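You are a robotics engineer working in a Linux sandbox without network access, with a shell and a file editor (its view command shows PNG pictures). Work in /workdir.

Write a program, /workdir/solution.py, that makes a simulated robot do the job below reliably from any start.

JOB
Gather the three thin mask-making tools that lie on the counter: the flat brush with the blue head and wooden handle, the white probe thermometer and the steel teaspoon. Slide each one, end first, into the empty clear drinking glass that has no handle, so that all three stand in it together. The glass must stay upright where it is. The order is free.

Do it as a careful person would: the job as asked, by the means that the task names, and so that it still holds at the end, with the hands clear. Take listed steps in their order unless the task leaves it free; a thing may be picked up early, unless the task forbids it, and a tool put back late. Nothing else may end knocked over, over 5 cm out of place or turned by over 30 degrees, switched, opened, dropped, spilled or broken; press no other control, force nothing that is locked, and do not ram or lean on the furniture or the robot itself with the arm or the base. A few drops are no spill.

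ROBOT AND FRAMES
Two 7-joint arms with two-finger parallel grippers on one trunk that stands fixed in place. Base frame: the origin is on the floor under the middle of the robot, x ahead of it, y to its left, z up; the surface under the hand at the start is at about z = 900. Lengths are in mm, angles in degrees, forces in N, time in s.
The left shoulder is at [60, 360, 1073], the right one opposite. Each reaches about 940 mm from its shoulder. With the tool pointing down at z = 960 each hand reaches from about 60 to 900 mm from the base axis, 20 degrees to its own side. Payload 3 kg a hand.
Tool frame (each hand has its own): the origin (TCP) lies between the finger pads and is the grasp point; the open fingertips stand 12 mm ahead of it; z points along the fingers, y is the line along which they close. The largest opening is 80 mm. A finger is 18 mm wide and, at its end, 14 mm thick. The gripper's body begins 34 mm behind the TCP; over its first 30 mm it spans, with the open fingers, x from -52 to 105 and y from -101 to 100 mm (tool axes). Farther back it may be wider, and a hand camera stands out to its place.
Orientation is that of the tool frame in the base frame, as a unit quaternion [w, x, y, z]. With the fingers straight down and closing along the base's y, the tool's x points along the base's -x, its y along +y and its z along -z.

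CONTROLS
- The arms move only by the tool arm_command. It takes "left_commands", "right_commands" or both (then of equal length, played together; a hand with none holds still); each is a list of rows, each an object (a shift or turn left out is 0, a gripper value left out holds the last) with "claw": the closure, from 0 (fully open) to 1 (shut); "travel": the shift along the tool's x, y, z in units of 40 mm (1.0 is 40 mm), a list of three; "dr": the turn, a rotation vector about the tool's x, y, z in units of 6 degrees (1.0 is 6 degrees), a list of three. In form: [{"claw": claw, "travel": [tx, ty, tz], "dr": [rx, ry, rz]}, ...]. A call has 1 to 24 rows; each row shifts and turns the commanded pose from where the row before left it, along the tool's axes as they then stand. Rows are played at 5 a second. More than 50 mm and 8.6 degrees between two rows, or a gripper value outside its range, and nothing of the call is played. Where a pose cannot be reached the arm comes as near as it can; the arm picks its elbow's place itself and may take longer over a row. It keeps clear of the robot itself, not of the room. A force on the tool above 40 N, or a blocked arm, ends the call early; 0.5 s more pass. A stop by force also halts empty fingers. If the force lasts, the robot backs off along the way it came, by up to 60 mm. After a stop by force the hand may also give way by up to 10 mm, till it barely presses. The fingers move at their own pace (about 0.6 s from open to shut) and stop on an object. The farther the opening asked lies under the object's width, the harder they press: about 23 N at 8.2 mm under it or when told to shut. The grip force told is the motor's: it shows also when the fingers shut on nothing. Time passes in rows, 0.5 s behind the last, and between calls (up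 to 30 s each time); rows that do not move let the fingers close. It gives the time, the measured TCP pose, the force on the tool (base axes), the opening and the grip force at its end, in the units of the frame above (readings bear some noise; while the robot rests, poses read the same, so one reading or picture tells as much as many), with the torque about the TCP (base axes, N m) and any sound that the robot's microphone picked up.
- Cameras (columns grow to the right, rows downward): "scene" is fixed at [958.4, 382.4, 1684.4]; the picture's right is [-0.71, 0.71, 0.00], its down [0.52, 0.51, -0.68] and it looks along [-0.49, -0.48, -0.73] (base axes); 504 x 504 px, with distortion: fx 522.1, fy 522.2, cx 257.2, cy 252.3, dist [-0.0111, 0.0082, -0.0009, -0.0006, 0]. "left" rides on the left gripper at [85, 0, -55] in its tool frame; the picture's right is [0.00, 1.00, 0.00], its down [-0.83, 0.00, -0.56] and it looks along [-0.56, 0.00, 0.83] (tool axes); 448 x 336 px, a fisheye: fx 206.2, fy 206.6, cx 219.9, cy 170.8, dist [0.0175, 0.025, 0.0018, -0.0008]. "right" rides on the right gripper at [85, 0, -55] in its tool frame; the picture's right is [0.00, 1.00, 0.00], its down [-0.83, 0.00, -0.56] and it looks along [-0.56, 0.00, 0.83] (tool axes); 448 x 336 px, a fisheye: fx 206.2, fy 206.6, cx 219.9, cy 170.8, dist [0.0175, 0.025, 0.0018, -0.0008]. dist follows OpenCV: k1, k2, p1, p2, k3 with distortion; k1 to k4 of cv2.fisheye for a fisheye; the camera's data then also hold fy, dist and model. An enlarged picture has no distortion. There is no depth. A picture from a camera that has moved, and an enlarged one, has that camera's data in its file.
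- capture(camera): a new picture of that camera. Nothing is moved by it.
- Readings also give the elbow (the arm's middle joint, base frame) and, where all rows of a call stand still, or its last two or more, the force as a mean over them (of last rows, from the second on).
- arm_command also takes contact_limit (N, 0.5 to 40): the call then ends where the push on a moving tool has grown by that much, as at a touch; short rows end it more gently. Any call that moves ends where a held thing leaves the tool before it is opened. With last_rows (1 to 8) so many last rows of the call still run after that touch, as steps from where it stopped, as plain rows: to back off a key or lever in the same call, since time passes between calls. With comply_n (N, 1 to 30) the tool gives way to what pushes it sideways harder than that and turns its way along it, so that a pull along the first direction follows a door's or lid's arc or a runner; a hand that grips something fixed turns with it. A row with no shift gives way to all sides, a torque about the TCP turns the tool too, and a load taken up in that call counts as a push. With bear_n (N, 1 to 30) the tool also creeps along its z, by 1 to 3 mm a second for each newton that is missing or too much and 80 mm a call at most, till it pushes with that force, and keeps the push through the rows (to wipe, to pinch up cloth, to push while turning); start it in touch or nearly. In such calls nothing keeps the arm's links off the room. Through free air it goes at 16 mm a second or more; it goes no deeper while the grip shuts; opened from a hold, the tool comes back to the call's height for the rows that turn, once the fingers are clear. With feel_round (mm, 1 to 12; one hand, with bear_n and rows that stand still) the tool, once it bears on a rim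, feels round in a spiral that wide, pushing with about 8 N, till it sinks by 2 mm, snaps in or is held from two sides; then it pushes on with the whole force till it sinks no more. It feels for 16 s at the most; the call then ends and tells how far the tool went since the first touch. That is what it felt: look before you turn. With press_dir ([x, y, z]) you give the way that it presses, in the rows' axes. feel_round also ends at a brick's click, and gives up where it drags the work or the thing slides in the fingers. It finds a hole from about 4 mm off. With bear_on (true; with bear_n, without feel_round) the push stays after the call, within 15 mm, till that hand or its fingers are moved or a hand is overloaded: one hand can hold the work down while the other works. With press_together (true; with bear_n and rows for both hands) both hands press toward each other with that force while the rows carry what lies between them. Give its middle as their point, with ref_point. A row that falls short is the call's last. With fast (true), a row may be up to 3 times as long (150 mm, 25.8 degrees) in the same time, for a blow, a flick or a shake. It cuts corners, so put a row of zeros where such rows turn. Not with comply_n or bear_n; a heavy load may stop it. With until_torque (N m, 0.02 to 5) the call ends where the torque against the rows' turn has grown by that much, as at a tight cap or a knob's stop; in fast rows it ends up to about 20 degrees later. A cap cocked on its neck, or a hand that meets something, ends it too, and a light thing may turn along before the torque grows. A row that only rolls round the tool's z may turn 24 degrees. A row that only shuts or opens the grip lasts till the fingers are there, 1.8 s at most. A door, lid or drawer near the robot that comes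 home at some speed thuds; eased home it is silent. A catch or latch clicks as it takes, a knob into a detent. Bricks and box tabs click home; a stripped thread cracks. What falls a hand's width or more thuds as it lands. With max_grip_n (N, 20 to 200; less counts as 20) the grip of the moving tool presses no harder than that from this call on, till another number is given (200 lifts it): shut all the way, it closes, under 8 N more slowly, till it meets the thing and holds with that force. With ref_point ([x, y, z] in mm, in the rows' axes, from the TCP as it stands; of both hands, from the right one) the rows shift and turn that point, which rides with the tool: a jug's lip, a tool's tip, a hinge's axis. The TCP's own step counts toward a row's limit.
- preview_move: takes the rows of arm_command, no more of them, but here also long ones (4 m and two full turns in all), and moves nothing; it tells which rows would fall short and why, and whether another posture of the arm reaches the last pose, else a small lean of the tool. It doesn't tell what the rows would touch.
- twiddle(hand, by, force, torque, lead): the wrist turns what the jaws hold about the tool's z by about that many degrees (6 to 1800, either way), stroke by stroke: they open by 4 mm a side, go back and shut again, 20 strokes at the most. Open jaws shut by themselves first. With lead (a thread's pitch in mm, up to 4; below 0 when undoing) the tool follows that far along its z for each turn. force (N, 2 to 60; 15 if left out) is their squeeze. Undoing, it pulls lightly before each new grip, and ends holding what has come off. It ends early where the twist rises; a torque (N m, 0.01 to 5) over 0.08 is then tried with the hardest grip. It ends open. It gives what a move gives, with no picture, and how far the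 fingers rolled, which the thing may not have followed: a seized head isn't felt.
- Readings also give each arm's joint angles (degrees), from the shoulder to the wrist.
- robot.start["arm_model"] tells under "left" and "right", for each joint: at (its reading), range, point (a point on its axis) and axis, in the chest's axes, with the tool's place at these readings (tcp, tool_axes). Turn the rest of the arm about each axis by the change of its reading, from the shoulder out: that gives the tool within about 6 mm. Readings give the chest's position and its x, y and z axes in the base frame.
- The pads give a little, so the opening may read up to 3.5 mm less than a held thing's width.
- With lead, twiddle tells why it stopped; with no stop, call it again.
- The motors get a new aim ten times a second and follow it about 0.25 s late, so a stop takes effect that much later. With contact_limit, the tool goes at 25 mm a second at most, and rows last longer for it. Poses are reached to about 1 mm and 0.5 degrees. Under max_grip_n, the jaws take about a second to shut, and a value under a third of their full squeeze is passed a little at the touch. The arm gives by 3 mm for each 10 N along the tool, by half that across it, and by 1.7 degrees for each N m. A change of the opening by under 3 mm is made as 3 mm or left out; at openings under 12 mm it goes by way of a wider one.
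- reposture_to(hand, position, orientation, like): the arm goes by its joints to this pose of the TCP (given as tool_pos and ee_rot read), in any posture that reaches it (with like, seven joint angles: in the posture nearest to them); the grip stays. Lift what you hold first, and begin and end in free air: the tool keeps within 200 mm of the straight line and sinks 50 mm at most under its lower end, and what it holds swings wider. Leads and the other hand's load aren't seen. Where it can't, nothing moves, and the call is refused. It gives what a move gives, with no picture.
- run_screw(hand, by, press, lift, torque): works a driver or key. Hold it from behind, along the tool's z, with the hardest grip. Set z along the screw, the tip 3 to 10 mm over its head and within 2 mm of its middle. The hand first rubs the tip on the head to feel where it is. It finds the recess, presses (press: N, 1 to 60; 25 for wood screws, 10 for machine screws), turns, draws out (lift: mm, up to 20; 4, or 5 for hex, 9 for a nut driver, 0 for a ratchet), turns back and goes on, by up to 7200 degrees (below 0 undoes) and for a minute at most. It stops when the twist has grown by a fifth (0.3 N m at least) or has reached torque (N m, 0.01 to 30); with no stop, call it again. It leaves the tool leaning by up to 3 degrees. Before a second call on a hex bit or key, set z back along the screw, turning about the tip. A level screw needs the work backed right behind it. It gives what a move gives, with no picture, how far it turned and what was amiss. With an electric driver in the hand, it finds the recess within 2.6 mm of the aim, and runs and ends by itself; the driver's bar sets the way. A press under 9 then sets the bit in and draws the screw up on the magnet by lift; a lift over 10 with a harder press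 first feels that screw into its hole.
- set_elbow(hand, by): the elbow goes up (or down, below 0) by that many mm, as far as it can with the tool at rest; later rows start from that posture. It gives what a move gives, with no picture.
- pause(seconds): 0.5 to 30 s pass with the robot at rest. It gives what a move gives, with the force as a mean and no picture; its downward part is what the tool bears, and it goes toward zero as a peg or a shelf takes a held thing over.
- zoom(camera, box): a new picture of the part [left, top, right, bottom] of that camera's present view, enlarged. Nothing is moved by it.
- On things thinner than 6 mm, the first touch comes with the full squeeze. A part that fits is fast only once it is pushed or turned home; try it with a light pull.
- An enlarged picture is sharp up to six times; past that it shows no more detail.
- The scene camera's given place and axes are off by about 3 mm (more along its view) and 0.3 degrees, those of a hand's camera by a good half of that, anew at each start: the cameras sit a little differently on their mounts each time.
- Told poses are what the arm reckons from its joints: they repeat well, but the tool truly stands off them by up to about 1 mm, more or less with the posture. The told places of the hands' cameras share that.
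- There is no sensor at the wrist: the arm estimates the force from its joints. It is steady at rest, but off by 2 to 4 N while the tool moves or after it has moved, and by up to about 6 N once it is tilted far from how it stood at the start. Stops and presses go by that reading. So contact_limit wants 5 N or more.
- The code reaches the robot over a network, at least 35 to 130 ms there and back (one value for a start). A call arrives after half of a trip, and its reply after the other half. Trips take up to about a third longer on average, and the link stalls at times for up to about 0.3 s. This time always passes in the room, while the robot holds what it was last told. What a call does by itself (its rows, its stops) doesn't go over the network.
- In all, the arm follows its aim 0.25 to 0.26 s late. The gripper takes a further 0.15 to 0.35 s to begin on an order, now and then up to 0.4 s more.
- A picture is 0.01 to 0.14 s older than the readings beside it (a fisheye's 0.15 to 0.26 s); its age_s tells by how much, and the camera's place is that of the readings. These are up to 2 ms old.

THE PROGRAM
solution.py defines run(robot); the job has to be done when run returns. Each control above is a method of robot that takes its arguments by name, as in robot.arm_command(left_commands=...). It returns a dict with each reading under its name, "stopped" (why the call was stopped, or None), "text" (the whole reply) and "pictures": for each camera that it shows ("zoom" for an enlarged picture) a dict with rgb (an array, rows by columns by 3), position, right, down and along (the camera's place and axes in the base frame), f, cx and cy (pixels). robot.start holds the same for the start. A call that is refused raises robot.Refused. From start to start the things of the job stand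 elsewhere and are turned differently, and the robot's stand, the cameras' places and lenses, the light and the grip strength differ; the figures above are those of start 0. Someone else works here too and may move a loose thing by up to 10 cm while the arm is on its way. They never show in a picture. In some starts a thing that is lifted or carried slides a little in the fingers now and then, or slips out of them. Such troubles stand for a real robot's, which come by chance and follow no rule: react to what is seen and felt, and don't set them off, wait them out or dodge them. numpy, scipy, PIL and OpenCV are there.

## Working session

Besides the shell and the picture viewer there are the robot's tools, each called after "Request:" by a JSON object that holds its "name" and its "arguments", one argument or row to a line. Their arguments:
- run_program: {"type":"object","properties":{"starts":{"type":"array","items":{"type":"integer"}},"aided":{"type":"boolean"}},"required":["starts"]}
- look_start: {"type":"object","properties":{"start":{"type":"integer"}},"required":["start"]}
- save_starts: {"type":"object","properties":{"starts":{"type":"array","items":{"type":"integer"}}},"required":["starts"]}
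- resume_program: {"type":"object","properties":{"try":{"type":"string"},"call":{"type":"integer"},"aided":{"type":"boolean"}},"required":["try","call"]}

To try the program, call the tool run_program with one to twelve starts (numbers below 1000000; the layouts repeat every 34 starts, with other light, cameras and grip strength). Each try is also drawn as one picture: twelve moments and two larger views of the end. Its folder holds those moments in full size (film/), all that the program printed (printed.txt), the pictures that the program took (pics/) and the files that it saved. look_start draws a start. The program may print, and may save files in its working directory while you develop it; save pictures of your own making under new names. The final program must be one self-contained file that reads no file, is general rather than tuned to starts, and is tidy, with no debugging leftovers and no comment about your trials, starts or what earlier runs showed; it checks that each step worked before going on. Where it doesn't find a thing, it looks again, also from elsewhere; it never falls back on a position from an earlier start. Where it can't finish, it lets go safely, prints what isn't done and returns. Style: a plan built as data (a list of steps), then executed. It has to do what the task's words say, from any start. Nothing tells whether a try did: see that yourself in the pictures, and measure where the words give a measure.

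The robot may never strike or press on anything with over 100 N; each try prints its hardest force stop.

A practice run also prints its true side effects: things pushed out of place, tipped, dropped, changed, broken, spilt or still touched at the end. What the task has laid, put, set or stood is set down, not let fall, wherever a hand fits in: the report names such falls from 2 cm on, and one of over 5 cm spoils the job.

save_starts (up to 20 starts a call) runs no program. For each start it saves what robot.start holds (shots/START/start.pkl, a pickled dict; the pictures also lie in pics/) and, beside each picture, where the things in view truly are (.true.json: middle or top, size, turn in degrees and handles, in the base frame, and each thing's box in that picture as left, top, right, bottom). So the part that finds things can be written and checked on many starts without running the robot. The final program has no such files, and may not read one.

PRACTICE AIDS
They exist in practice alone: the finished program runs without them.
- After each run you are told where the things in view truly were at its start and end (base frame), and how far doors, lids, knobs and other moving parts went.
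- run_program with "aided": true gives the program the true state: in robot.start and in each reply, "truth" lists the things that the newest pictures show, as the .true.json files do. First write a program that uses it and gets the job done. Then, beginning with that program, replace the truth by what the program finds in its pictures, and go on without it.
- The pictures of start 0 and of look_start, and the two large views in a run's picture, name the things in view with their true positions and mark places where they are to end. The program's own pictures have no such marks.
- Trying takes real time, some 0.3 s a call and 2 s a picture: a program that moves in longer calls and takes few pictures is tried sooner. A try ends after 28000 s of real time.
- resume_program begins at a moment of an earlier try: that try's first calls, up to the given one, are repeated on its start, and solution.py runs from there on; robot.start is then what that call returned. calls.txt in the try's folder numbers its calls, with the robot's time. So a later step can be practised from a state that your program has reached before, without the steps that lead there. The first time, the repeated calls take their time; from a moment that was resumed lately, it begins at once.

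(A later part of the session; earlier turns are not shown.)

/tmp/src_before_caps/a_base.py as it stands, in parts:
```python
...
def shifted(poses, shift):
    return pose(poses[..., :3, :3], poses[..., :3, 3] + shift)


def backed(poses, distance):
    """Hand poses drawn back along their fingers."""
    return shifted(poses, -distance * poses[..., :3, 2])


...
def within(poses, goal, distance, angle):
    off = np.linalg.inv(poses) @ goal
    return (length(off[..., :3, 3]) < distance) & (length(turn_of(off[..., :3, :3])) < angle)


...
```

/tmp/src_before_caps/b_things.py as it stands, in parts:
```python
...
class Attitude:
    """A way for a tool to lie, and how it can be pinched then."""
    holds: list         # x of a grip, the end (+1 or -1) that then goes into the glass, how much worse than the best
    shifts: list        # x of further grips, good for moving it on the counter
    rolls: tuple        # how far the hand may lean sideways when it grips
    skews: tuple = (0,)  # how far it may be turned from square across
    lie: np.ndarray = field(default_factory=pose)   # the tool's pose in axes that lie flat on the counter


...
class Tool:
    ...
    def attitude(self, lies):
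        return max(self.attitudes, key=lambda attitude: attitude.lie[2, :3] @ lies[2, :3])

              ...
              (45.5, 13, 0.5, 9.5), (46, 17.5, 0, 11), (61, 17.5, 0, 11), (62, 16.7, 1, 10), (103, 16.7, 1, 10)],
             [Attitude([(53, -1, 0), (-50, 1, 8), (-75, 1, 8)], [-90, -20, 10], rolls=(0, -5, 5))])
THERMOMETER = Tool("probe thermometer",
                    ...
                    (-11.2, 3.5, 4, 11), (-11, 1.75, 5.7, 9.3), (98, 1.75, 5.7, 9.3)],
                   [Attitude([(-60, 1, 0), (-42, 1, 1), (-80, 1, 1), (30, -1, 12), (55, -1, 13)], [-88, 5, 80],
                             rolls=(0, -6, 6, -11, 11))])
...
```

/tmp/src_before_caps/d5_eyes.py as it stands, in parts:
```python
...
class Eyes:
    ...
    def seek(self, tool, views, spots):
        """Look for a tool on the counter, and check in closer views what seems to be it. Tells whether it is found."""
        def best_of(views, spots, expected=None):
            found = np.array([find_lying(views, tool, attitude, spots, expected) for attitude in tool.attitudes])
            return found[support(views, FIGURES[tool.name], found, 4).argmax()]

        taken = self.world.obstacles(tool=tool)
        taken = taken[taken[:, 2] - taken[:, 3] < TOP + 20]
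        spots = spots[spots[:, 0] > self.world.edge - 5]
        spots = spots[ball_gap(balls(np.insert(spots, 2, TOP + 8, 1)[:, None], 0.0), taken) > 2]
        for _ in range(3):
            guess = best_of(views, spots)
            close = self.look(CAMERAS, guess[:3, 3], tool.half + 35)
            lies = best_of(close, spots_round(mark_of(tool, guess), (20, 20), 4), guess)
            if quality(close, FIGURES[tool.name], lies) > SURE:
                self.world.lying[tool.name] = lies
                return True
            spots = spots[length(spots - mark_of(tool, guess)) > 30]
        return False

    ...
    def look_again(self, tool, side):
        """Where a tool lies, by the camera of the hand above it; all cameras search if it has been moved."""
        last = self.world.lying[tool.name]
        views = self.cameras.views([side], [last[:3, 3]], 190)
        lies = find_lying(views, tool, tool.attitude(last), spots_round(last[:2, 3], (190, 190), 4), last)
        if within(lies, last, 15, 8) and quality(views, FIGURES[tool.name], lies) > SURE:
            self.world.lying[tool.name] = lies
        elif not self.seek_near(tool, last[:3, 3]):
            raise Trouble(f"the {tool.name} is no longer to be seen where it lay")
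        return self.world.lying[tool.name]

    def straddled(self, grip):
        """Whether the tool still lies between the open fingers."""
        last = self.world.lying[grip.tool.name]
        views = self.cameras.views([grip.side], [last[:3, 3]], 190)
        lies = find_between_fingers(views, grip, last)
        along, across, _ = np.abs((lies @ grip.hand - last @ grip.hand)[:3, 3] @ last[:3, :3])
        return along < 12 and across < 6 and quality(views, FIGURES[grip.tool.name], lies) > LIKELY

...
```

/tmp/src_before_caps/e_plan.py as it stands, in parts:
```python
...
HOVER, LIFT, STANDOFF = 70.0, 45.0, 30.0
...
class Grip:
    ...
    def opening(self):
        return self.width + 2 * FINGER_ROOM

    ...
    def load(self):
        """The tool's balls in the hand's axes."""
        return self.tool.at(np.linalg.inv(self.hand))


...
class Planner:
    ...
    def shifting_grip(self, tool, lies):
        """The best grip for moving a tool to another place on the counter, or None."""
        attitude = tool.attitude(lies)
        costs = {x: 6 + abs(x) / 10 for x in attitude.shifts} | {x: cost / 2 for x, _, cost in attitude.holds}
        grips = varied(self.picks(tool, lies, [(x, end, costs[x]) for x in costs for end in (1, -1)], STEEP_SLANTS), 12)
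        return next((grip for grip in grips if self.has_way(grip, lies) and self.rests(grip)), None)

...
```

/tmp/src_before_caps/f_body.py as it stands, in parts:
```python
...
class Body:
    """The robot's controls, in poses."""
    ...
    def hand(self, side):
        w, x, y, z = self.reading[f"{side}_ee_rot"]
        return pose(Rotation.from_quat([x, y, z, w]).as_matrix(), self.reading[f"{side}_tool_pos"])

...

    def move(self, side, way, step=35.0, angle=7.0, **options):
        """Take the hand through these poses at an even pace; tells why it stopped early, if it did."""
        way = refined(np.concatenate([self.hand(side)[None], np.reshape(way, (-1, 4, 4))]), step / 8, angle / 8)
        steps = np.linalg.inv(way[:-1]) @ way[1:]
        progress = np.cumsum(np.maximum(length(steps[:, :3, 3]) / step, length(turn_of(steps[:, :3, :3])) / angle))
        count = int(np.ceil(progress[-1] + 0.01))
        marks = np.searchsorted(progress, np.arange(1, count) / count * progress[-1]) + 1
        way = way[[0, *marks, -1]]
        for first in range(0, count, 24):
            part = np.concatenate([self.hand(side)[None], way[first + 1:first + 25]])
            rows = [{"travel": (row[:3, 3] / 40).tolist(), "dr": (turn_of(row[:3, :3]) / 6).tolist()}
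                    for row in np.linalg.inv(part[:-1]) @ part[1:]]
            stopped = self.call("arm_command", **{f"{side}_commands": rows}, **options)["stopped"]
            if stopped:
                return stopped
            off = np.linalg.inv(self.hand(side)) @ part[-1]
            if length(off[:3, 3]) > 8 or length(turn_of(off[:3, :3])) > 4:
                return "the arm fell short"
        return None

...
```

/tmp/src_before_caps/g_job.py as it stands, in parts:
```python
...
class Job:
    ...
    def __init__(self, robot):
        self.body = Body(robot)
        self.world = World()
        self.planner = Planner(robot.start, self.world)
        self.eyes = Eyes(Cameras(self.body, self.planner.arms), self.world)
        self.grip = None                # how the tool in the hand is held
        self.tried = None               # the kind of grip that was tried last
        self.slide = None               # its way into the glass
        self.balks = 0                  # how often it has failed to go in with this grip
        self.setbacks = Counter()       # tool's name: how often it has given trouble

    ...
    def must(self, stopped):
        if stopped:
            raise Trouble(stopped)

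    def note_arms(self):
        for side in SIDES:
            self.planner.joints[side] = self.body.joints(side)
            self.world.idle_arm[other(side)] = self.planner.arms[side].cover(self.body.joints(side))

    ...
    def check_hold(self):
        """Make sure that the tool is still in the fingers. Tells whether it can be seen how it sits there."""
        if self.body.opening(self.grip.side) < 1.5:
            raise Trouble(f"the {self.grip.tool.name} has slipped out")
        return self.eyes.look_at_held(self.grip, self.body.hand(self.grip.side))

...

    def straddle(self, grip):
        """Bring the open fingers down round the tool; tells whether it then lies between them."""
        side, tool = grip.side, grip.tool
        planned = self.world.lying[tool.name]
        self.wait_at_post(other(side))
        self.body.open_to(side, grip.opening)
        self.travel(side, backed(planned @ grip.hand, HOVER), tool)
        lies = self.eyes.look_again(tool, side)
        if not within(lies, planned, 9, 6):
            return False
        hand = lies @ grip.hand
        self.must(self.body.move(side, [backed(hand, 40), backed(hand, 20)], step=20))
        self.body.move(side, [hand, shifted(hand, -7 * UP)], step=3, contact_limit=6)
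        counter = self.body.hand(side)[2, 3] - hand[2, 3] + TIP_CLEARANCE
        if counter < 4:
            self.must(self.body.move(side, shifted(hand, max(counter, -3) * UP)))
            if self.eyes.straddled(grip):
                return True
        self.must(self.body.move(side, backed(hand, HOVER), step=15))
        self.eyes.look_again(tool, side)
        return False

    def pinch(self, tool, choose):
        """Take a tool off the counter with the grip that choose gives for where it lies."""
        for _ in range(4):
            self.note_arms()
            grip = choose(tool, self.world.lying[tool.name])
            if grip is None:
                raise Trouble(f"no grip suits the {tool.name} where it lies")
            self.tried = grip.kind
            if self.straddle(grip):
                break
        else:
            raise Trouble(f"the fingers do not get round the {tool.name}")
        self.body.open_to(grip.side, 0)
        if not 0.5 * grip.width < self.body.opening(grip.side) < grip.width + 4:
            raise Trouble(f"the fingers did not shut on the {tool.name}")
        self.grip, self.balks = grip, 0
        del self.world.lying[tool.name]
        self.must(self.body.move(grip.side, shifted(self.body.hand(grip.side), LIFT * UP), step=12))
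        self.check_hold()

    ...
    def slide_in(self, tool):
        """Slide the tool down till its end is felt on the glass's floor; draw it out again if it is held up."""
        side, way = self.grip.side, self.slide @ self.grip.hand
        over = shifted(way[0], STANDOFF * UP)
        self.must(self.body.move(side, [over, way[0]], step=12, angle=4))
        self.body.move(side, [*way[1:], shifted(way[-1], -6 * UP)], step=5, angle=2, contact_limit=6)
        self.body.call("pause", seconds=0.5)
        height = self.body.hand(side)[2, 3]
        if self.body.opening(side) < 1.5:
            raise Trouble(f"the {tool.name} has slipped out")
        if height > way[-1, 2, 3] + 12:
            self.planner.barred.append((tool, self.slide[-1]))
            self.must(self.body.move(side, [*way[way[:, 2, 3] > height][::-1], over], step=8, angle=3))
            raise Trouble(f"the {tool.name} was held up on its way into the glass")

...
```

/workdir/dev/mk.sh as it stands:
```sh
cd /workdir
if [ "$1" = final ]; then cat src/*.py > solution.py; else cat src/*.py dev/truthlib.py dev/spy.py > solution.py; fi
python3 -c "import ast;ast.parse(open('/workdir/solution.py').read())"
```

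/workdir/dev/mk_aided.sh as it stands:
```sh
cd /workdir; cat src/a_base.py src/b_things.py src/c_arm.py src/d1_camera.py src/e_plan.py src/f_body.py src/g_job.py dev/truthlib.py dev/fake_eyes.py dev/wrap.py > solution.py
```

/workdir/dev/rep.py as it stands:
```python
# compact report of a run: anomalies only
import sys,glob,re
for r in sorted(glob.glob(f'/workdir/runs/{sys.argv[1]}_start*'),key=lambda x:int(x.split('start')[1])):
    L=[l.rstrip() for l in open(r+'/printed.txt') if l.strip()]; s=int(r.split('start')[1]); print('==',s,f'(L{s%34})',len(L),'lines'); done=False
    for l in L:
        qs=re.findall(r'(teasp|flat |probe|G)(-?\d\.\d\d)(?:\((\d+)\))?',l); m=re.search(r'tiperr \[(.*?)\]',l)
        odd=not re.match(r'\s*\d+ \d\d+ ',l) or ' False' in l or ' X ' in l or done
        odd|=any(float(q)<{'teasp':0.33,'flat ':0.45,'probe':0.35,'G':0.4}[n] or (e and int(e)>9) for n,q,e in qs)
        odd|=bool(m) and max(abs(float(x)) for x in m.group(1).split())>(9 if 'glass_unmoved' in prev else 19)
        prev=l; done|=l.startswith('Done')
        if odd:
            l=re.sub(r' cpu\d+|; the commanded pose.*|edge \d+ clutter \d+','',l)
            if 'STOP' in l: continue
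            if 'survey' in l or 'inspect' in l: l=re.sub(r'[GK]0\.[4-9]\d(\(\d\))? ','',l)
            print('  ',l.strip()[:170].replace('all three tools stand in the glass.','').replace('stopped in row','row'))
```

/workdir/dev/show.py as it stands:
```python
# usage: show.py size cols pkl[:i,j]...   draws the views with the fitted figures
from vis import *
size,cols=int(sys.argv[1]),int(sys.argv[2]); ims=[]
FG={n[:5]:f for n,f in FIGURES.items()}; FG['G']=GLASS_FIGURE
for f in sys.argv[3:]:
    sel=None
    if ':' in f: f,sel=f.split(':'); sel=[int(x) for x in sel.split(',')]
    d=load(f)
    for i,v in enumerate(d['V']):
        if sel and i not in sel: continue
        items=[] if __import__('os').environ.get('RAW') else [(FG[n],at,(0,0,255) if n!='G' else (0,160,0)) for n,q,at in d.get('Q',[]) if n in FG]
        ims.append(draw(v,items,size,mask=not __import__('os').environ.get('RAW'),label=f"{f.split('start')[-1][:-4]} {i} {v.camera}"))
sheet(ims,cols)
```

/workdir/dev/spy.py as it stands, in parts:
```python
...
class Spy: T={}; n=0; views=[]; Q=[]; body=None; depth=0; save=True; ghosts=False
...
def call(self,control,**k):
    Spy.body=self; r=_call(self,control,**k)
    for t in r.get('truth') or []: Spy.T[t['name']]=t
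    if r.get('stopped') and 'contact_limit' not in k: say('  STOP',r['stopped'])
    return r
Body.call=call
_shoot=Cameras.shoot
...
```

View /workdir/dev/v.png

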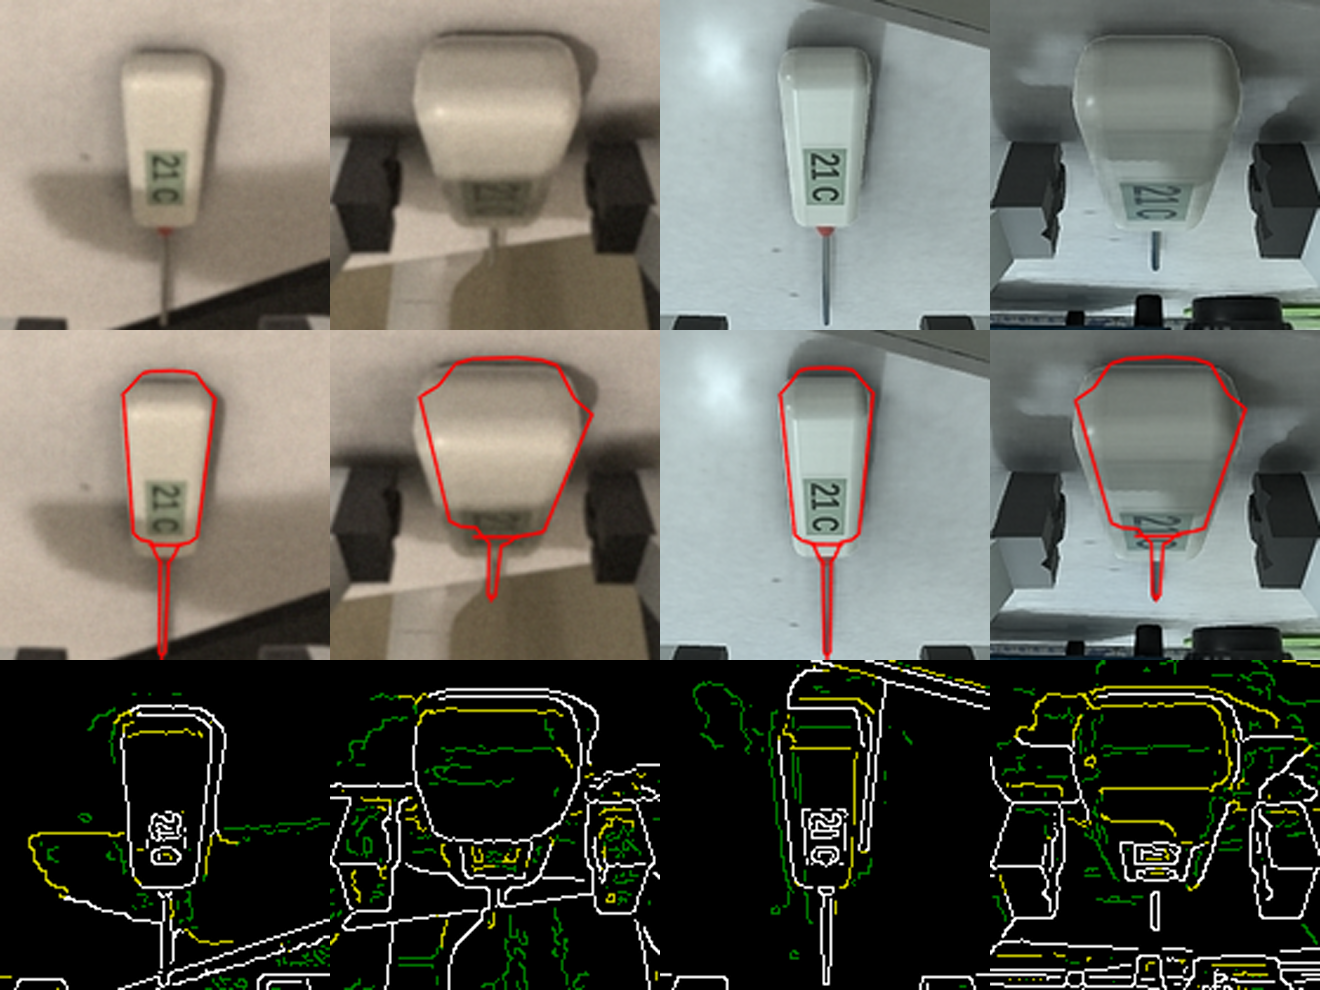

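```bash
cd /workdir; cp /tmp/src_before_caps/d3_figure.py src/d3_figure.py; ls runs/019_start52 | head -5; ls runs/019_start52/pics | head; grep -ho " w[0-9]* " runs/*/printed.txt | sort | uniq -c | sort -k2 | head -20; grep -h "x=-25\|x=30\|x=55\|x=-12\|x=-45\|x=-57" runs/*/printed.txt | cut -c1-150 | head -20; python3 - <<'E'
import pickle,glob
for f in ['runs/019_start52/log09_look_at_held.pkl','runs/019_start52/log10_survey.pkl','runs/016_start49/log07_look_at_held.pkl']:
    d=pickle.load(open(f,'rb')); print(f,{s:v[1] for s,v in d['views'][0][2].items()})
E
```

```text
calls.txt
film
film.png
log00_survey.pkl
log01_inspect_glass.pkl
000_left.json
000_left.png
000_right.json
000_right.png
000_scene.json
000_scene.png
004_zoom.json
004_zoom.png
005_zoom.json
005_zoom.png
    258  w 
      1  w10 
      2  w16 
      1  w2 
     29  w23 
     14  w24 
     22  w27 
     20  w28 
     18  w35 
     22  w36 
      2  w7 
      2  w9 
  178 07 look_at_held True teasp0.53(3) l x=-25 end=1 cam=-1 slant=-1  w7 tipmoved 2 tiperr [ 3. -2.  0.] cpu3
  213 08 look_at_held True teasp0.51(4) l x=-25 end=1 cam=-1 slant=0 r w7 tipmoved 3 tiperr [4. 1. 0.] cpu2
  836 40 look_at_held True teasp0.36(22) l x=-25 end=1 cam=-1 slant=60  w10 tipmoved 71 tiperr [31.  2. 14.] cpu3
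  502 04 look_at_held True teasp0.35(4) l x=-57 end=1 cam=-1 slant=28  w9 tipmoved 31 tiperr [7. 3. 5.] cpu3
  513 06 look_at_held True teasp0.49(2) l x=-57 end=1 cam=-1 slant=27  w9 tipmoved 8 tiperr [-2. 10. -5.] cpu3
  160 09 look_at_held True teasp0.36(4) l x=-12 end=1 cam=-1 slant=12  w2 tipmoved 17 tiperr [5. 4. 8.] cpu2
runs/019_start52/log09_look_at_held.pkl {'left': 2.0, 'right': 80.0}
runs/019_start52/log10_survey.pkl {'left': 80.0, 'right': 80.0}
runs/016_start49/log07_look_at_held.pkl {'left': 6.7, 'right': 80.0}
```

```bash
cd /workdir; python3 - <<'E'
def sub(p,*pairs):
    s=open(p).read()
    for a,b in pairs:
        assert a in s,a
        s=s.replace(a,b)
    open(p,'w').write(s)
sub('src/b_things.py',("# x of further grips, good for moving it on the counter","# x of further grips that can move it on the counter, the best first"),
 ("[-90, -20, 10]","[10, -20, -90]"),("[-88, 5, 80]","[-88, 5, 80]"))
sub('src/e_plan.py',("{x: 6 + abs(x) / 10 for x in attitude.shifts}","{x: 8 + 6 * rank for rank, x in enumerate(attitude.shifts)}"))
sub('src/d5_eyes.py',('''        """Where a tool lies, by the camera of the hand above it; all cameras search if it has been moved."""
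''','''        """Where a tool lies, by the camera of the hand above it; all cameras search if it has been moved.

        That camera looks along the tool, so what it says of that direction counts by half.
        """
'''),('''            self.world.lying[tool.name] = lies
        elif not''','''            self.world.lying[tool.name] = shifted(lies, lies[:3, 0] * (lies[:3, 0] @ (last - lies)[:3, 3]) / 2)
        elif not'''))
sub('src/f_body.py',('''    def move(self''','''    def shut_on_nothing(self, side):
        return self.opening(side) < 1.2

    def move(self'''))
sub('src/g_job.py',("self.body.opening(self.grip.side) < 1.5","self.body.shut_on_nothing(self.grip.side)"),("self.body.opening(side) < 1.5","self.body.shut_on_nothing(side)"),
('''    def straddle(self, grip):
        """Bring the open fingers down round the tool; tells whether it then lies between them."""
''','''    def straddle(self, grip):
        """Bring the open fingers down round the tool; tells whether it then lies between them.

        Seen end on, a tool is hard to make out. If it proves not to have moved, the next try goes by touch alone.
        """
'''),
('''            if self.eyes.straddled(grip):
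                return True
        self.must(self.body.move(side, backed(hand, HOVER), step=15))
        self.eyes.look_again(tool, side)
        return False
''','''            if self.by_touch or self.eyes.straddled(grip):
                return True
        self.must(self.body.move(side, backed(hand, HOVER), step=15))
        self.by_touch = within(self.eyes.look_again(tool, side), lies, 6, 4)
        return False
'''),
('''        for _ in range(4):
            self.note_arms()
            grip = choose''','''        self.by_touch = False
        for _ in range(5):
            self.note_arms()
            grip = choose'''),
('''        self.slide = None               # its way into the glass
''','''        self.by_touch = False           # whether the fingers shut without a last look
        self.slide = None               # the held tool's way into the glass
'''))
E
sed -i "s|say('  STOP',r\['stopped'\])|say('  STOP',r['stopped'],self.opening('left'),self.opening('right'))|" dev/spy.py; sh dev/mk.sh
```

```text
(no output)
```

Request:
{"name": "run_program", "arguments": {
  "starts": [53,54,55,56,57,58],
  "aided": true
}}

```text
start 53: the program ran to its end; ended at 252 s after 122 calls; force stops 0; side effects: none; picture: runs/020_start53/film.png
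truly, at the start (base frame, mm): flat brush middle [572.0, -229.0, 906.0], turned 83.0 degrees; tumbler middle [638.0, -34.0, 946.0], turned 83.0 degrees; probe thermometer middle [709.0, -466.0, 907.0], turned 64.0 degrees; teaspoon middle [633.0, 364.0, 907.0], turned -37.0 degrees
truly, at the end (base frame, mm): flat brush middle [621.0, -2.0, 998.0], turned 103.0 degrees; tumbler middle [636.0, -33.0, 946.0], turned 82.0 degrees; probe thermometer middle [607.0, -44.0, 989.0], turned 13.0 degrees; teaspoon middle [649.0, -28.0, 970.0], turned -17.0 degrees
truly, parts that move: left cupboard door turns from 0 (shut) to 108 (open) degrees: 0 at the start, 0 to 0 on the way, 0 at the end; inner ring knob turns from 0 (shut) to 150 (open) degrees: 0 at the start, 0 to 0 on the way, 0 at the end; right cupboard door turns from 0 (shut) to 108 (open) degrees: 0 at the start, 0 to 0 on the way, 0 at the end; outer ring knob turns from 0 (shut) to 150 (open) degrees: 0 at the start, 0 to 0 on the way, 0 at the end

start 54: the program ran to its end; ended at 325 s after 164 calls; force stops 0; side effects: none; picture: runs/020_start54/film.png
truly, at the start (base frame, mm): flat brush middle [679.0, -99.0, 906.0], turned -141.0 degrees; tumbler middle [698.0, 48.0, 946.0], turned -63.0 degrees; probe thermometer middle [729.0, -451.0, 907.0], turned -111.0 degrees; teaspoon middle [615.0, 368.0, 907.0], turned -155.0 degrees
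truly, at the end (base frame, mm): flat brush middle [722.0, 25.0, 997.0], turned -51.0 degrees; tumbler middle [698.0, 48.0, 946.0], turned -63.0 degrees; probe thermometer middle [698.0, 15.0, 990.0], turned 113.0 degrees; teaspoon middle [715.0, 44.0, 967.0], turned -164.0 degrees
truly, parts that move: left cupboard door turns from 0 (shut) to 108 (open) degrees: 0 at the start, 0 to 0 on the way, 0 at the end; inner ring knob turns from 0 (shut) to 150 (open) degrees: 0 at the start, 0 to 0 on the way, 0 at the end; right cupboard door turns from 0 (shut) to 108 (open) degrees: 0 at the start, 0 to 0 on the way, 0 at the end; outer ring knob turns from 0 (shut) to 150 (open) degrees: 0 at the start, 0 to 0 on the way, 0 at the end

start 55: the program ran to its end; ended at 326 s after 159 calls; force stops 0; side effects: none; picture: runs/020_start55/film.png
truly, at the start (base frame, mm): flat brush middle [700.0, -242.0, 906.0], turned -171.0 degrees; tumbler middle [789.0, 58.0, 946.0], turned -137.0 degrees; probe thermometer middle [683.0, -371.0, 907.0], turned -35.0 degrees; teaspoon middle [674.0, 418.0, 907.0], turned -21.0 degrees
truly, at the end (base frame, mm): flat brush middle [770.0, 89.0, 999.0], turned 104.0 degrees; tumbler middle [788.0, 60.0, 946.0], turned -136.0 degrees; probe thermometer middle [778.0, 30.0, 988.0], turned 58.0 degrees; teaspoon middle [801.0, 61.0, 969.0], turned -29.0 degrees
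truly, parts that move: left cupboard door turns from 0 (shut) to 108 (open) degrees: 0 at the start, 0 to 0 on the way, 0 at the end; blender speed dial turns from 0 (shut) to 100 (open) degrees: 0 at the start, 0 to 0 on the way, 0 at the end; inner ring knob turns from 0 (shut) to 150 (open) degrees: 0 at the start, 0 to 0 on the way, 0 at the end; outer ring knob turns from 0 (shut) to 150 (open) degrees: 0 at the start, 0 to 0 on the way, 0 at the end

start 56: the program ran to its end; ended at 255 s after 123 calls; force stops 0; side effects: none; picture: runs/020_start56/film.png
truly, at the start (base frame, mm): flat brush middle [649.0, -42.0, 906.0], turned -107.0 degrees; tumbler middle [763.0, 24.0, 946.0], turned 84.0 degrees; probe thermometer middle [781.0, -379.0, 907.0], turned 65.0 degrees; teaspoon middle [696.0, 255.0, 907.0], turned 177.0 degrees
truly, at the end (base frame, mm): flat brush middle [753.0, 55.0, 997.0], turned 99.0 degrees; tumbler middle [764.0, 23.0, 946.0], turned 85.0 degrees; probe thermometer middle [757.0, -7.0, 989.0], turned 63.0 degrees; teaspoon middle [778.0, 27.0, 969.0], turned -28.0 degrees
truly, parts that move: left cupboard door turns from 0 (shut) to 108 (open) degrees: 0 at the start, 0 to 0 on the way, 0 at the end; inner ring knob turns from 0 (shut) to 150 (open) degrees: 0 at the start, 0 to 0 on the way, 0 at the end; blender speed dial turns from 0 (shut) to 100 (open) degrees: 0 at the start, 0 to 0 on the way, 0 at the end; right cupboard door turns from 0 (shut) to 108 (open) degrees: 0 at the start, 0 to 0 on the way, 0 at the end; outer ring knob turns from 0 (shut) to 150 (open) degrees: 0 at the start, 0 to 0 on the way, 0 at the end

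start 57: the program ran to its end; ended at 368 s after 185 calls; force stops 1, the hardest at 40 N; side effects: none; picture: runs/020_start57/film.png
truly, at the start (base frame, mm): flat brush middle [551.0, -60.0, 906.0], turned 93.0 degrees; tumbler middle [654.0, 50.0, 946.0], turned -115.0 degrees; probe thermometer middle [713.0, -127.0, 907.0], turned 134.0 degrees; teaspoon middle [724.0, 358.0, 907.0], turned -103.0 degrees; blender lid middle [855.0, 250.0, 922.0], turned -90.0 degrees; blender jug middle [961.0, -167.0, 1011.0], turned -15.0 degrees
truly, at the end (base frame, mm): flat brush middle [680.0, 30.0, 996.0], turned -37.0 degrees; tumbler middle [653.0, 49.0, 946.0], turned -115.0 degrees; probe thermometer middle [674.0, 39.0, 998.0], turned 131.0 degrees; teaspoon middle [671.0, 51.0, 967.0], turned -142.0 degrees
truly, parts that move: blender speed dial turns from 0 (shut) to 100 (open) degrees: 0 at the start, 0 to 0 on the way, 0 at the end; left cupboard door turns from 0 (shut) to 108 (open) degrees: 0 at the start, 0 to 0 on the way, 0 at the end; right cupboard door turns from 0 (shut) to 108 (open) degrees: 0 at the start, 0 to 0 on the way, 0 at the end; inner ring knob turns from 0 (shut) to 150 (open) degrees: 0 at the start, 0 to 0 on the way, 0 at the end

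start 58: the program ran to its end; ended at 241 s after 120 calls; force stops 0; side effects: none; picture: runs/020_start58/film.png
truly, at the start (base frame, mm): flat brush middle [648.0, -28.0, 906.0], turned 178.0 degrees; tumbler middle [820.0, 54.0, 946.0], turned -101.0 degrees; probe thermometer middle [744.0, -287.0, 907.0], turned -44.0 degrees; teaspoon middle [601.0, 210.0, 907.0], turned -12.0 degrees
truly, at the end (base frame, mm): flat brush middle [809.0, 88.0, 999.0], turned 94.0 degrees; tumbler middle [820.0, 54.0, 946.0], turned -101.0 degrees; probe thermometer middle [802.0, 29.0, 988.0], turned 47.0 degrees; teaspoon middle [832.0, 56.0, 969.0], turned -20.0 degrees
truly, parts that move: left cupboard door turns from 0 (shut) to 108 (open) degrees: 0 at the start, 0 to 0 on the way, 0 at the end; blender speed dial turns from 0 (shut) to 100 (open) degrees: 0 at the start, 0 to 0 on the way, 0 at the end; blender drive coupling turns from 0 (shut) to 360 (open) degrees: -0 at the start, -0 to -0 on the way, -0 at the end; right cupboard door turns from 0 (shut) to 108 (open) degrees: 0 at the start, 0 to 0 on the way, 0 at the end; inner ring knob turns from 0 (shut) to 150 (open) degrees: 0 at the start, 0 to 0 on the way, 0 at the end
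```

```bash
cd /workdir; python3 dev/rep.py 020; grep -h STOP runs/020*/printed.txt | awk '{print $1,$(NF-1),$NF}'
```

```text
== 53 (L19) 21 lines
   Done: 
== 54 (L20) 27 lines
   5 00 survey True G0.71(10) flat 0.66(3) probe0.45(1) teasp0.38(2) glass(1) lying 3 standing 0
   79 03 straddled True teasp0.30(3)
   Trouble: row 4 (left hand): the held thing left the tool
   Done: 
== 55 (L21) 27 lines
   Trouble: row 4 (right hand): the held thing left the tool
   Done: 
== 56 (L22) 21 lines
   Done: 
== 57 (L23) 32 lines
   Trouble: row 4 (left hand): the held thing left the tool
   253 17 look_at_held True flat 0.67(3) l x=53 end=-1 cam=-1 slant=-9  w35 tipmoved 8 tiperr [-7. 10. 14.]
   Trouble: the flat brush was held up on its way into the glass
   325 23 straddled True probe0.30(10)
   Done: 
== 58 (L24) 21 lines
   Done: 
84 0.0 79.9
142 79.9 0.0
94 0.0 80.0
```

```bash
cd /workdir; grep -v '^$' runs/020_start57/printed.txt | cut -c1-190 | sed -n 12,26p; awk '$2>240 && $2<300' runs/020_start57/calls.txt | tr '\n' ';'; cd dev; R=../runs/020_start57; python3 show.py 440 3 $R/log17* $R/log18*
```

```text
  182 09 look_at_held True teasp0.46(3) l x=-57 end=1 cam=-1 slant=3 r w8 tipmoved 3 tiperr [ 2.  0. -2.] cpu3
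  189 10 glass_unmoved True G0.70(3)  cpu2
  189 11 look_at_held True teasp0.41(3) l x=-57 end=1 cam=-1 slant=5 r w8 tipmoved 8 tiperr [3. 2. 2.] cpu2
  216 12 inspect_glass  G0.71(4) G0.71(3) G0.76(4) teasp0.42(5) glass(3) lying 2 standing 1 cpu3
  229 13 look_again  flat 0.71(3)  cpu1
  235 14 straddled True flat 0.65(3)  cpu1
  238 15 look_at_held True flat 0.66(2) l x=53 end=-1 cam=-1 slant=-11 w35 tipmoved 2 tiperr [-2.  1.  1.] cpu2
  253 16 glass_unmoved True G0.73(3)  cpu1
  253 17 look_at_held True flat 0.67(3) l x=53 end=-1 cam=-1 slant=-9  w35 tipmoved 8 tiperr [-7. 10. 14.] cpu2
Trouble: the flat brush was held up on its way into the glass
  271 18 look_at_held True flat 0.67(3) l x=53 end=-1 cam=-1 slant=-4  w35 tipmoved 14 tiperr [-5. 16. 10.] cpu2
  276 19 glass_unmoved True G0.67(3)  cpu1
  276 20 look_at_held True flat 0.67(2) l x=53 end=-1 cam=-1 slant=-4  w35 tipmoved 1 tiperr [-2. -3.  4.] cpu2
  302 21 inspect_glass  G0.69(3) G0.66(4) G0.68(3) flat 0.70(4) teasp0.46(4) glass(4) lying 1 standing 2 cpu5
  320 22 look_again  probe0.57(7)  cpu1
119 248.8 s arm_command;120 253.1 s arm_command;121 253.2 s zoom;122 253.7 s zoom;123 254.1 s zoom;124 255.0 s zoom;125 255.4 s zoom;126 255.9 s zoom;127 260.8 s arm_command;128 264.8 s arm_command;129 266.0 s pause;130 269.2 s arm_command;131 270.9 s pause;132 271.0 s zoom;133 271.5 s zoom;134 271.9 s zoom;135 276.0 s arm_command;136 276.1 s zoom;137 276.6 s zoom;138 276.9 s zoom;139 277.8 s zoom;140 278.2 s zoom;141 278.6 s zoom;142 282.0 s arm_command;143 287.8 s arm_command;144 288.9 s pause;145 290.2 s arm_command;146 292.0 s arm_command;147 293.1 s arm_command;148 298.8 s arm_command;
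```

View /workdir/dev/v.png

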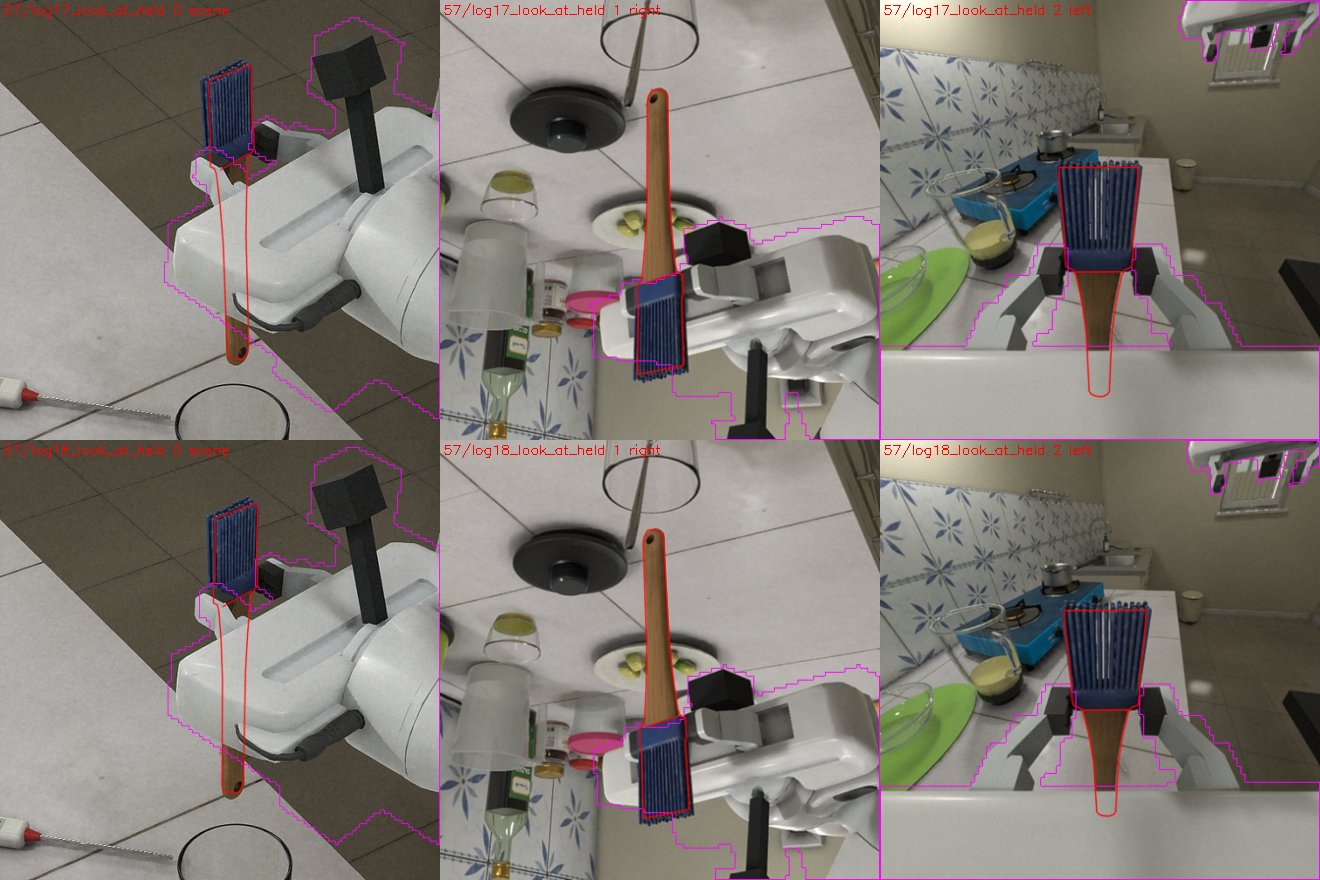

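```bash
cd /workdir; sed -i 's/shifted(way\[-1\], -6 \* UP)\], step=5, angle=2, contact_limit=6)/shifted(way[-1], -6 * UP)], step=3, angle=1.5, contact_limit=6)/' src/g_job.py; grep -n "contact_limit" src/g_job.py; python3 - <<'E'
p='dev/spy.py'; s=open(p).read()
s=s.replace('''    return r
Body.call=call''','''    elif 'contact_limit' in k:
        sd='left' if 'left_commands' in k else 'right'; j=Spy.job
        open('touch.txt','a').write(f"{r['time_s']:.0f} {sd} {j.grip and j.grip.tool.name[:5]} z {self.hand(sd)[2,3]:.1f} planned {(j.slide[-1]@j.grip.hand)[2,3] if j.grip and j.slide is not None else 0:.1f} F {r[sd+'_wrist_force']} {r['stopped']}\\n")
    return r
Body.call=call''')
open(p,'w').write(s)
E
sh dev/mk.sh
```

```text
121:        self.body.move(side, [hand, shifted(hand, -7 * UP)], step=3, contact_limit=6)
179:        self.body.move(side, shifted(hand, -10 * UP), step=3, contact_limit=6)
212:        self.body.move(side, [*way[1:], shifted(way[-1], -6 * UP)], step=3, angle=1.5, contact_limit=6)
```

Request:
{"name": "run_program", "arguments": {
  "starts": [59,60,61,62,63,64],
  "aided": true
}}

```text
start 59: the program ran to its end; ended at 417 s after 201 calls; force stops 0; side effects: none; picture: runs/021_start59/film.png
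truly, at the start (base frame, mm): flat brush middle [605.0, -35.0, 906.0], turned -85.0 degrees; tumbler middle [762.0, 21.0, 946.0], turned -15.0 degrees; probe thermometer middle [652.0, -336.0, 907.0], turned 70.0 degrees; teaspoon middle [626.0, 172.0, 907.0], turned -128.0 degrees
truly, at the end (base frame, mm): flat brush middle [783.0, -3.0, 999.0], turned -35.0 degrees; tumbler middle [762.0, 21.0, 946.0], turned -15.0 degrees; probe thermometer middle [730.0, 31.0, 990.0], turned 9.0 degrees; teaspoon middle [775.0, 22.0, 969.0], turned -26.0 degrees
truly, parts that move: right cupboard door turns from 0 (shut) to 108 (open) degrees: 0 at the start, 0 to 0 on the way, 0 at the end; inner ring knob turns from 0 (shut) to 150 (open) degrees: 0 at the start, 0 to 0 on the way, 0 at the end; blender speed dial turns from 0 (shut) to 100 (open) degrees: 0 at the start, 0 to 0 on the way, 0 at the end; outer ring knob turns from 0 (shut) to 150 (open) degrees: 0 at the start, 0 to 0 on the way, 0 at the end

start 60: the program ran to its end; ended at 399 s after 192 calls; force stops 1, the hardest at 40 N; side effects: none; picture: runs/021_start60/film.png
truly, at the start (base frame, mm): flat brush middle [701.0, 13.0, 906.0], turned 70.0 degrees; tumbler middle [848.0, 57.0, 946.0], turned 98.0 degrees; probe thermometer middle [771.0, -189.0, 907.0], turned 146.0 degrees; teaspoon middle [693.0, 230.0, 907.0], turned -44.0 degrees; blender lid middle [905.0, 300.0, 922.0], turned -90.0 degrees
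truly, at the end (base frame, mm): flat brush middle [834.0, 90.0, 1003.0], turned -77.0 degrees; tumbler middle [848.0, 56.0, 946.0], turned 98.0 degrees; probe thermometer middle [848.0, 67.0, 1004.0], turned -21.0 degrees; teaspoon middle [866.0, 64.0, 969.0], turned 164.0 degrees
truly, parts that move: blender speed dial turns from 0 (shut) to 100 (open) degrees: 0 at the start, 0 to 0 on the way, 0 at the end; inner ring knob turns from 0 (shut) to 150 (open) degrees: 0 at the start, 0 to 0 on the way, 0 at the end; right cupboard door turns from 0 (shut) to 108 (open) degrees: 0 at the start, 0 to 0 on the way, 0 at the end; outer ring knob turns from 0 (shut) to 150 (open) degrees: 0 at the start, 0 to 0 on the way, 0 at the end

start 61: the program ran to its end; ended at 281 s after 134 calls; force stops 0; side effects: none; picture: runs/021_start61/film.png
truly, at the start (base frame, mm): flat brush middle [630.0, -17.0, 906.0], turned 76.0 degrees; tumbler middle [801.0, -1.0, 946.0], turned 162.0 degrees; probe thermometer middle [710.0, -269.0, 907.0], turned -162.0 degrees; teaspoon middle [651.0, 357.0, 907.0], turned 41.0 degrees
truly, at the end (base frame, mm): flat brush middle [781.0, 26.0, 997.0], turned 117.0 degrees; tumbler middle [801.0, -1.0, 946.0], turned 162.0 degrees; probe thermometer middle [797.0, -32.0, 988.0], turned 70.0 degrees; teaspoon middle [813.0, 8.0, 969.0], turned -5.0 degrees
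truly, parts that move: left cupboard door turns from 0 (shut) to 108 (open) degrees: 0 at the start, 0 to 0 on the way, 0 at the end; inner ring knob turns from 0 (shut) to 150 (open) degrees: 0 at the start, 0 to 0 on the way, 0 at the end; blender speed dial turns from 0 (shut) to 100 (open) degrees: 0 at the start, 0 to 0 on the way, 0 at the end; right cupboard door turns from 0 (shut) to 108 (open) degrees: 0 at the start, 0 to 0 on the way, 0 at the end

start 62: the program ran to its end; ended at 1270 s after 614 calls; force stops 0; side effects: teaspoon was dropped, not set down; picture: runs/021_start62/film.png
truly, at the start (base frame, mm): flat brush middle [682.0, -149.0, 906.0], turned 2.0 degrees; tumbler middle [714.0, -61.0, 946.0], turned 27.0 degrees; probe thermometer middle [865.0, -145.0, 907.0], turned 86.0 degrees; teaspoon middle [705.0, 219.0, 907.0], turned -149.0 degrees
truly, at the end (base frame, mm): flat brush middle [800.0, -25.0, 996.0], turned 80.0 degrees; tumbler middle [794.0, -58.0, 946.0], turned 24.0 degrees; probe thermometer middle [800.0, -91.0, 990.0], turned 122.0 degrees; teaspoon middle [762.0, -33.0, 910.0], turned 26.0 degrees
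truly, parts that move: left cupboard door turns from 0 (shut) to 108 (open) degrees: 0 at the start, 0 to 0 on the way, 0 at the end; right cupboard door turns from 0 (shut) to 108 (open) degrees: 0 at the start, 0 to 0 on the way, 0 at the end; inner ring knob turns from 0 (shut) to 150 (open) degrees: 0 at the start, 0 to 0 on the way, 0 at the end

start 63: the program ran to its end; ended at 248 s after 122 calls; force stops 1, the hardest at 40 N; side effects: none; picture: runs/021_start63/film.png
truly, at the start (base frame, mm): flat brush middle [612.0, -124.0, 906.0], turned -166.0 degrees; tumbler middle [656.0, -11.0, 946.0], turned 130.0 degrees; probe thermometer middle [765.0, -365.0, 907.0], turned -6.0 degrees; teaspoon middle [648.0, 175.0, 907.0], turned 174.0 degrees; blender lid middle [855.0, 250.0, 922.0], turned -90.0 degrees
truly, at the end (base frame, mm): flat brush middle [676.0, 15.0, 998.0], turned 66.0 degrees; tumbler middle [656.0, -11.0, 946.0], turned 130.0 degrees; probe thermometer middle [649.0, 20.0, 990.0], turned -96.0 degrees; teaspoon middle [657.0, 12.0, 974.0], turned 55.0 degrees
truly, parts that move: left cupboard door turns from 0 (shut) to 108 (open) degrees: 0 at the start, 0 to 0 on the way, 0 at the end; right cupboard door turns from 0 (shut) to 108 (open) degrees: 0 at the start, 0 to 0 on the way, 0 at the end; inner ring knob turns from 0 (shut) to 150 (open) degrees: 0 at the start, 0 to 0 on the way, 0 at the end; outer ring knob turns from 0 (shut) to 150 (open) degrees: 0 at the start, 0 to 0 on the way, 0 at the end

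start 64: the program ran to its end; ended at 247 s after 119 calls; force stops 0; side effects: none; picture: runs/021_start64/film.png
truly, at the start (base frame, mm): flat brush middle [661.0, -117.0, 906.0], turned 59.0 degrees; tumbler middle [857.0, -37.0, 946.0], turned -36.0 degrees; probe thermometer middle [638.0, -427.0, 907.0], turned -139.0 degrees; teaspoon middle [611.0, 97.0, 907.0], turned 87.0 degrees; blender lid middle [905.0, 200.0, 922.0], turned -90.0 degrees
truly, at the end (base frame, mm): flat brush middle [890.0, -43.0, 1000.0], turned -31.0 degrees; tumbler middle [857.0, -37.0, 946.0], turned -36.0 degrees; probe thermometer middle [830.0, -22.0, 988.0], turned -33.0 degrees; teaspoon middle [861.0, -50.0, 969.0], turned -33.0 degrees
truly, parts that move: left cupboard door turns from 0 (shut) to 108 (open) degrees: 0 at the start, 0 to 0 on the way, 0 at the end; inner ring knob turns from 0 (shut) to 150 (open) degrees: 0 at the start, 0 to 0 on the way, 0 at the end; blender speed dial turns from 0 (shut) to 100 (open) degrees: 0 at the start, 0 to 0 on the way, 0 at the end; right cupboard door turns from 0 (shut) to 108 (open) degrees: 0 at the start, 0 to 0 on the way, 0 at the end; outer ring knob turns from 0 (shut) to 150 (open) degrees: 0 at the start, 0 to 0 on the way, 0 at the end
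```

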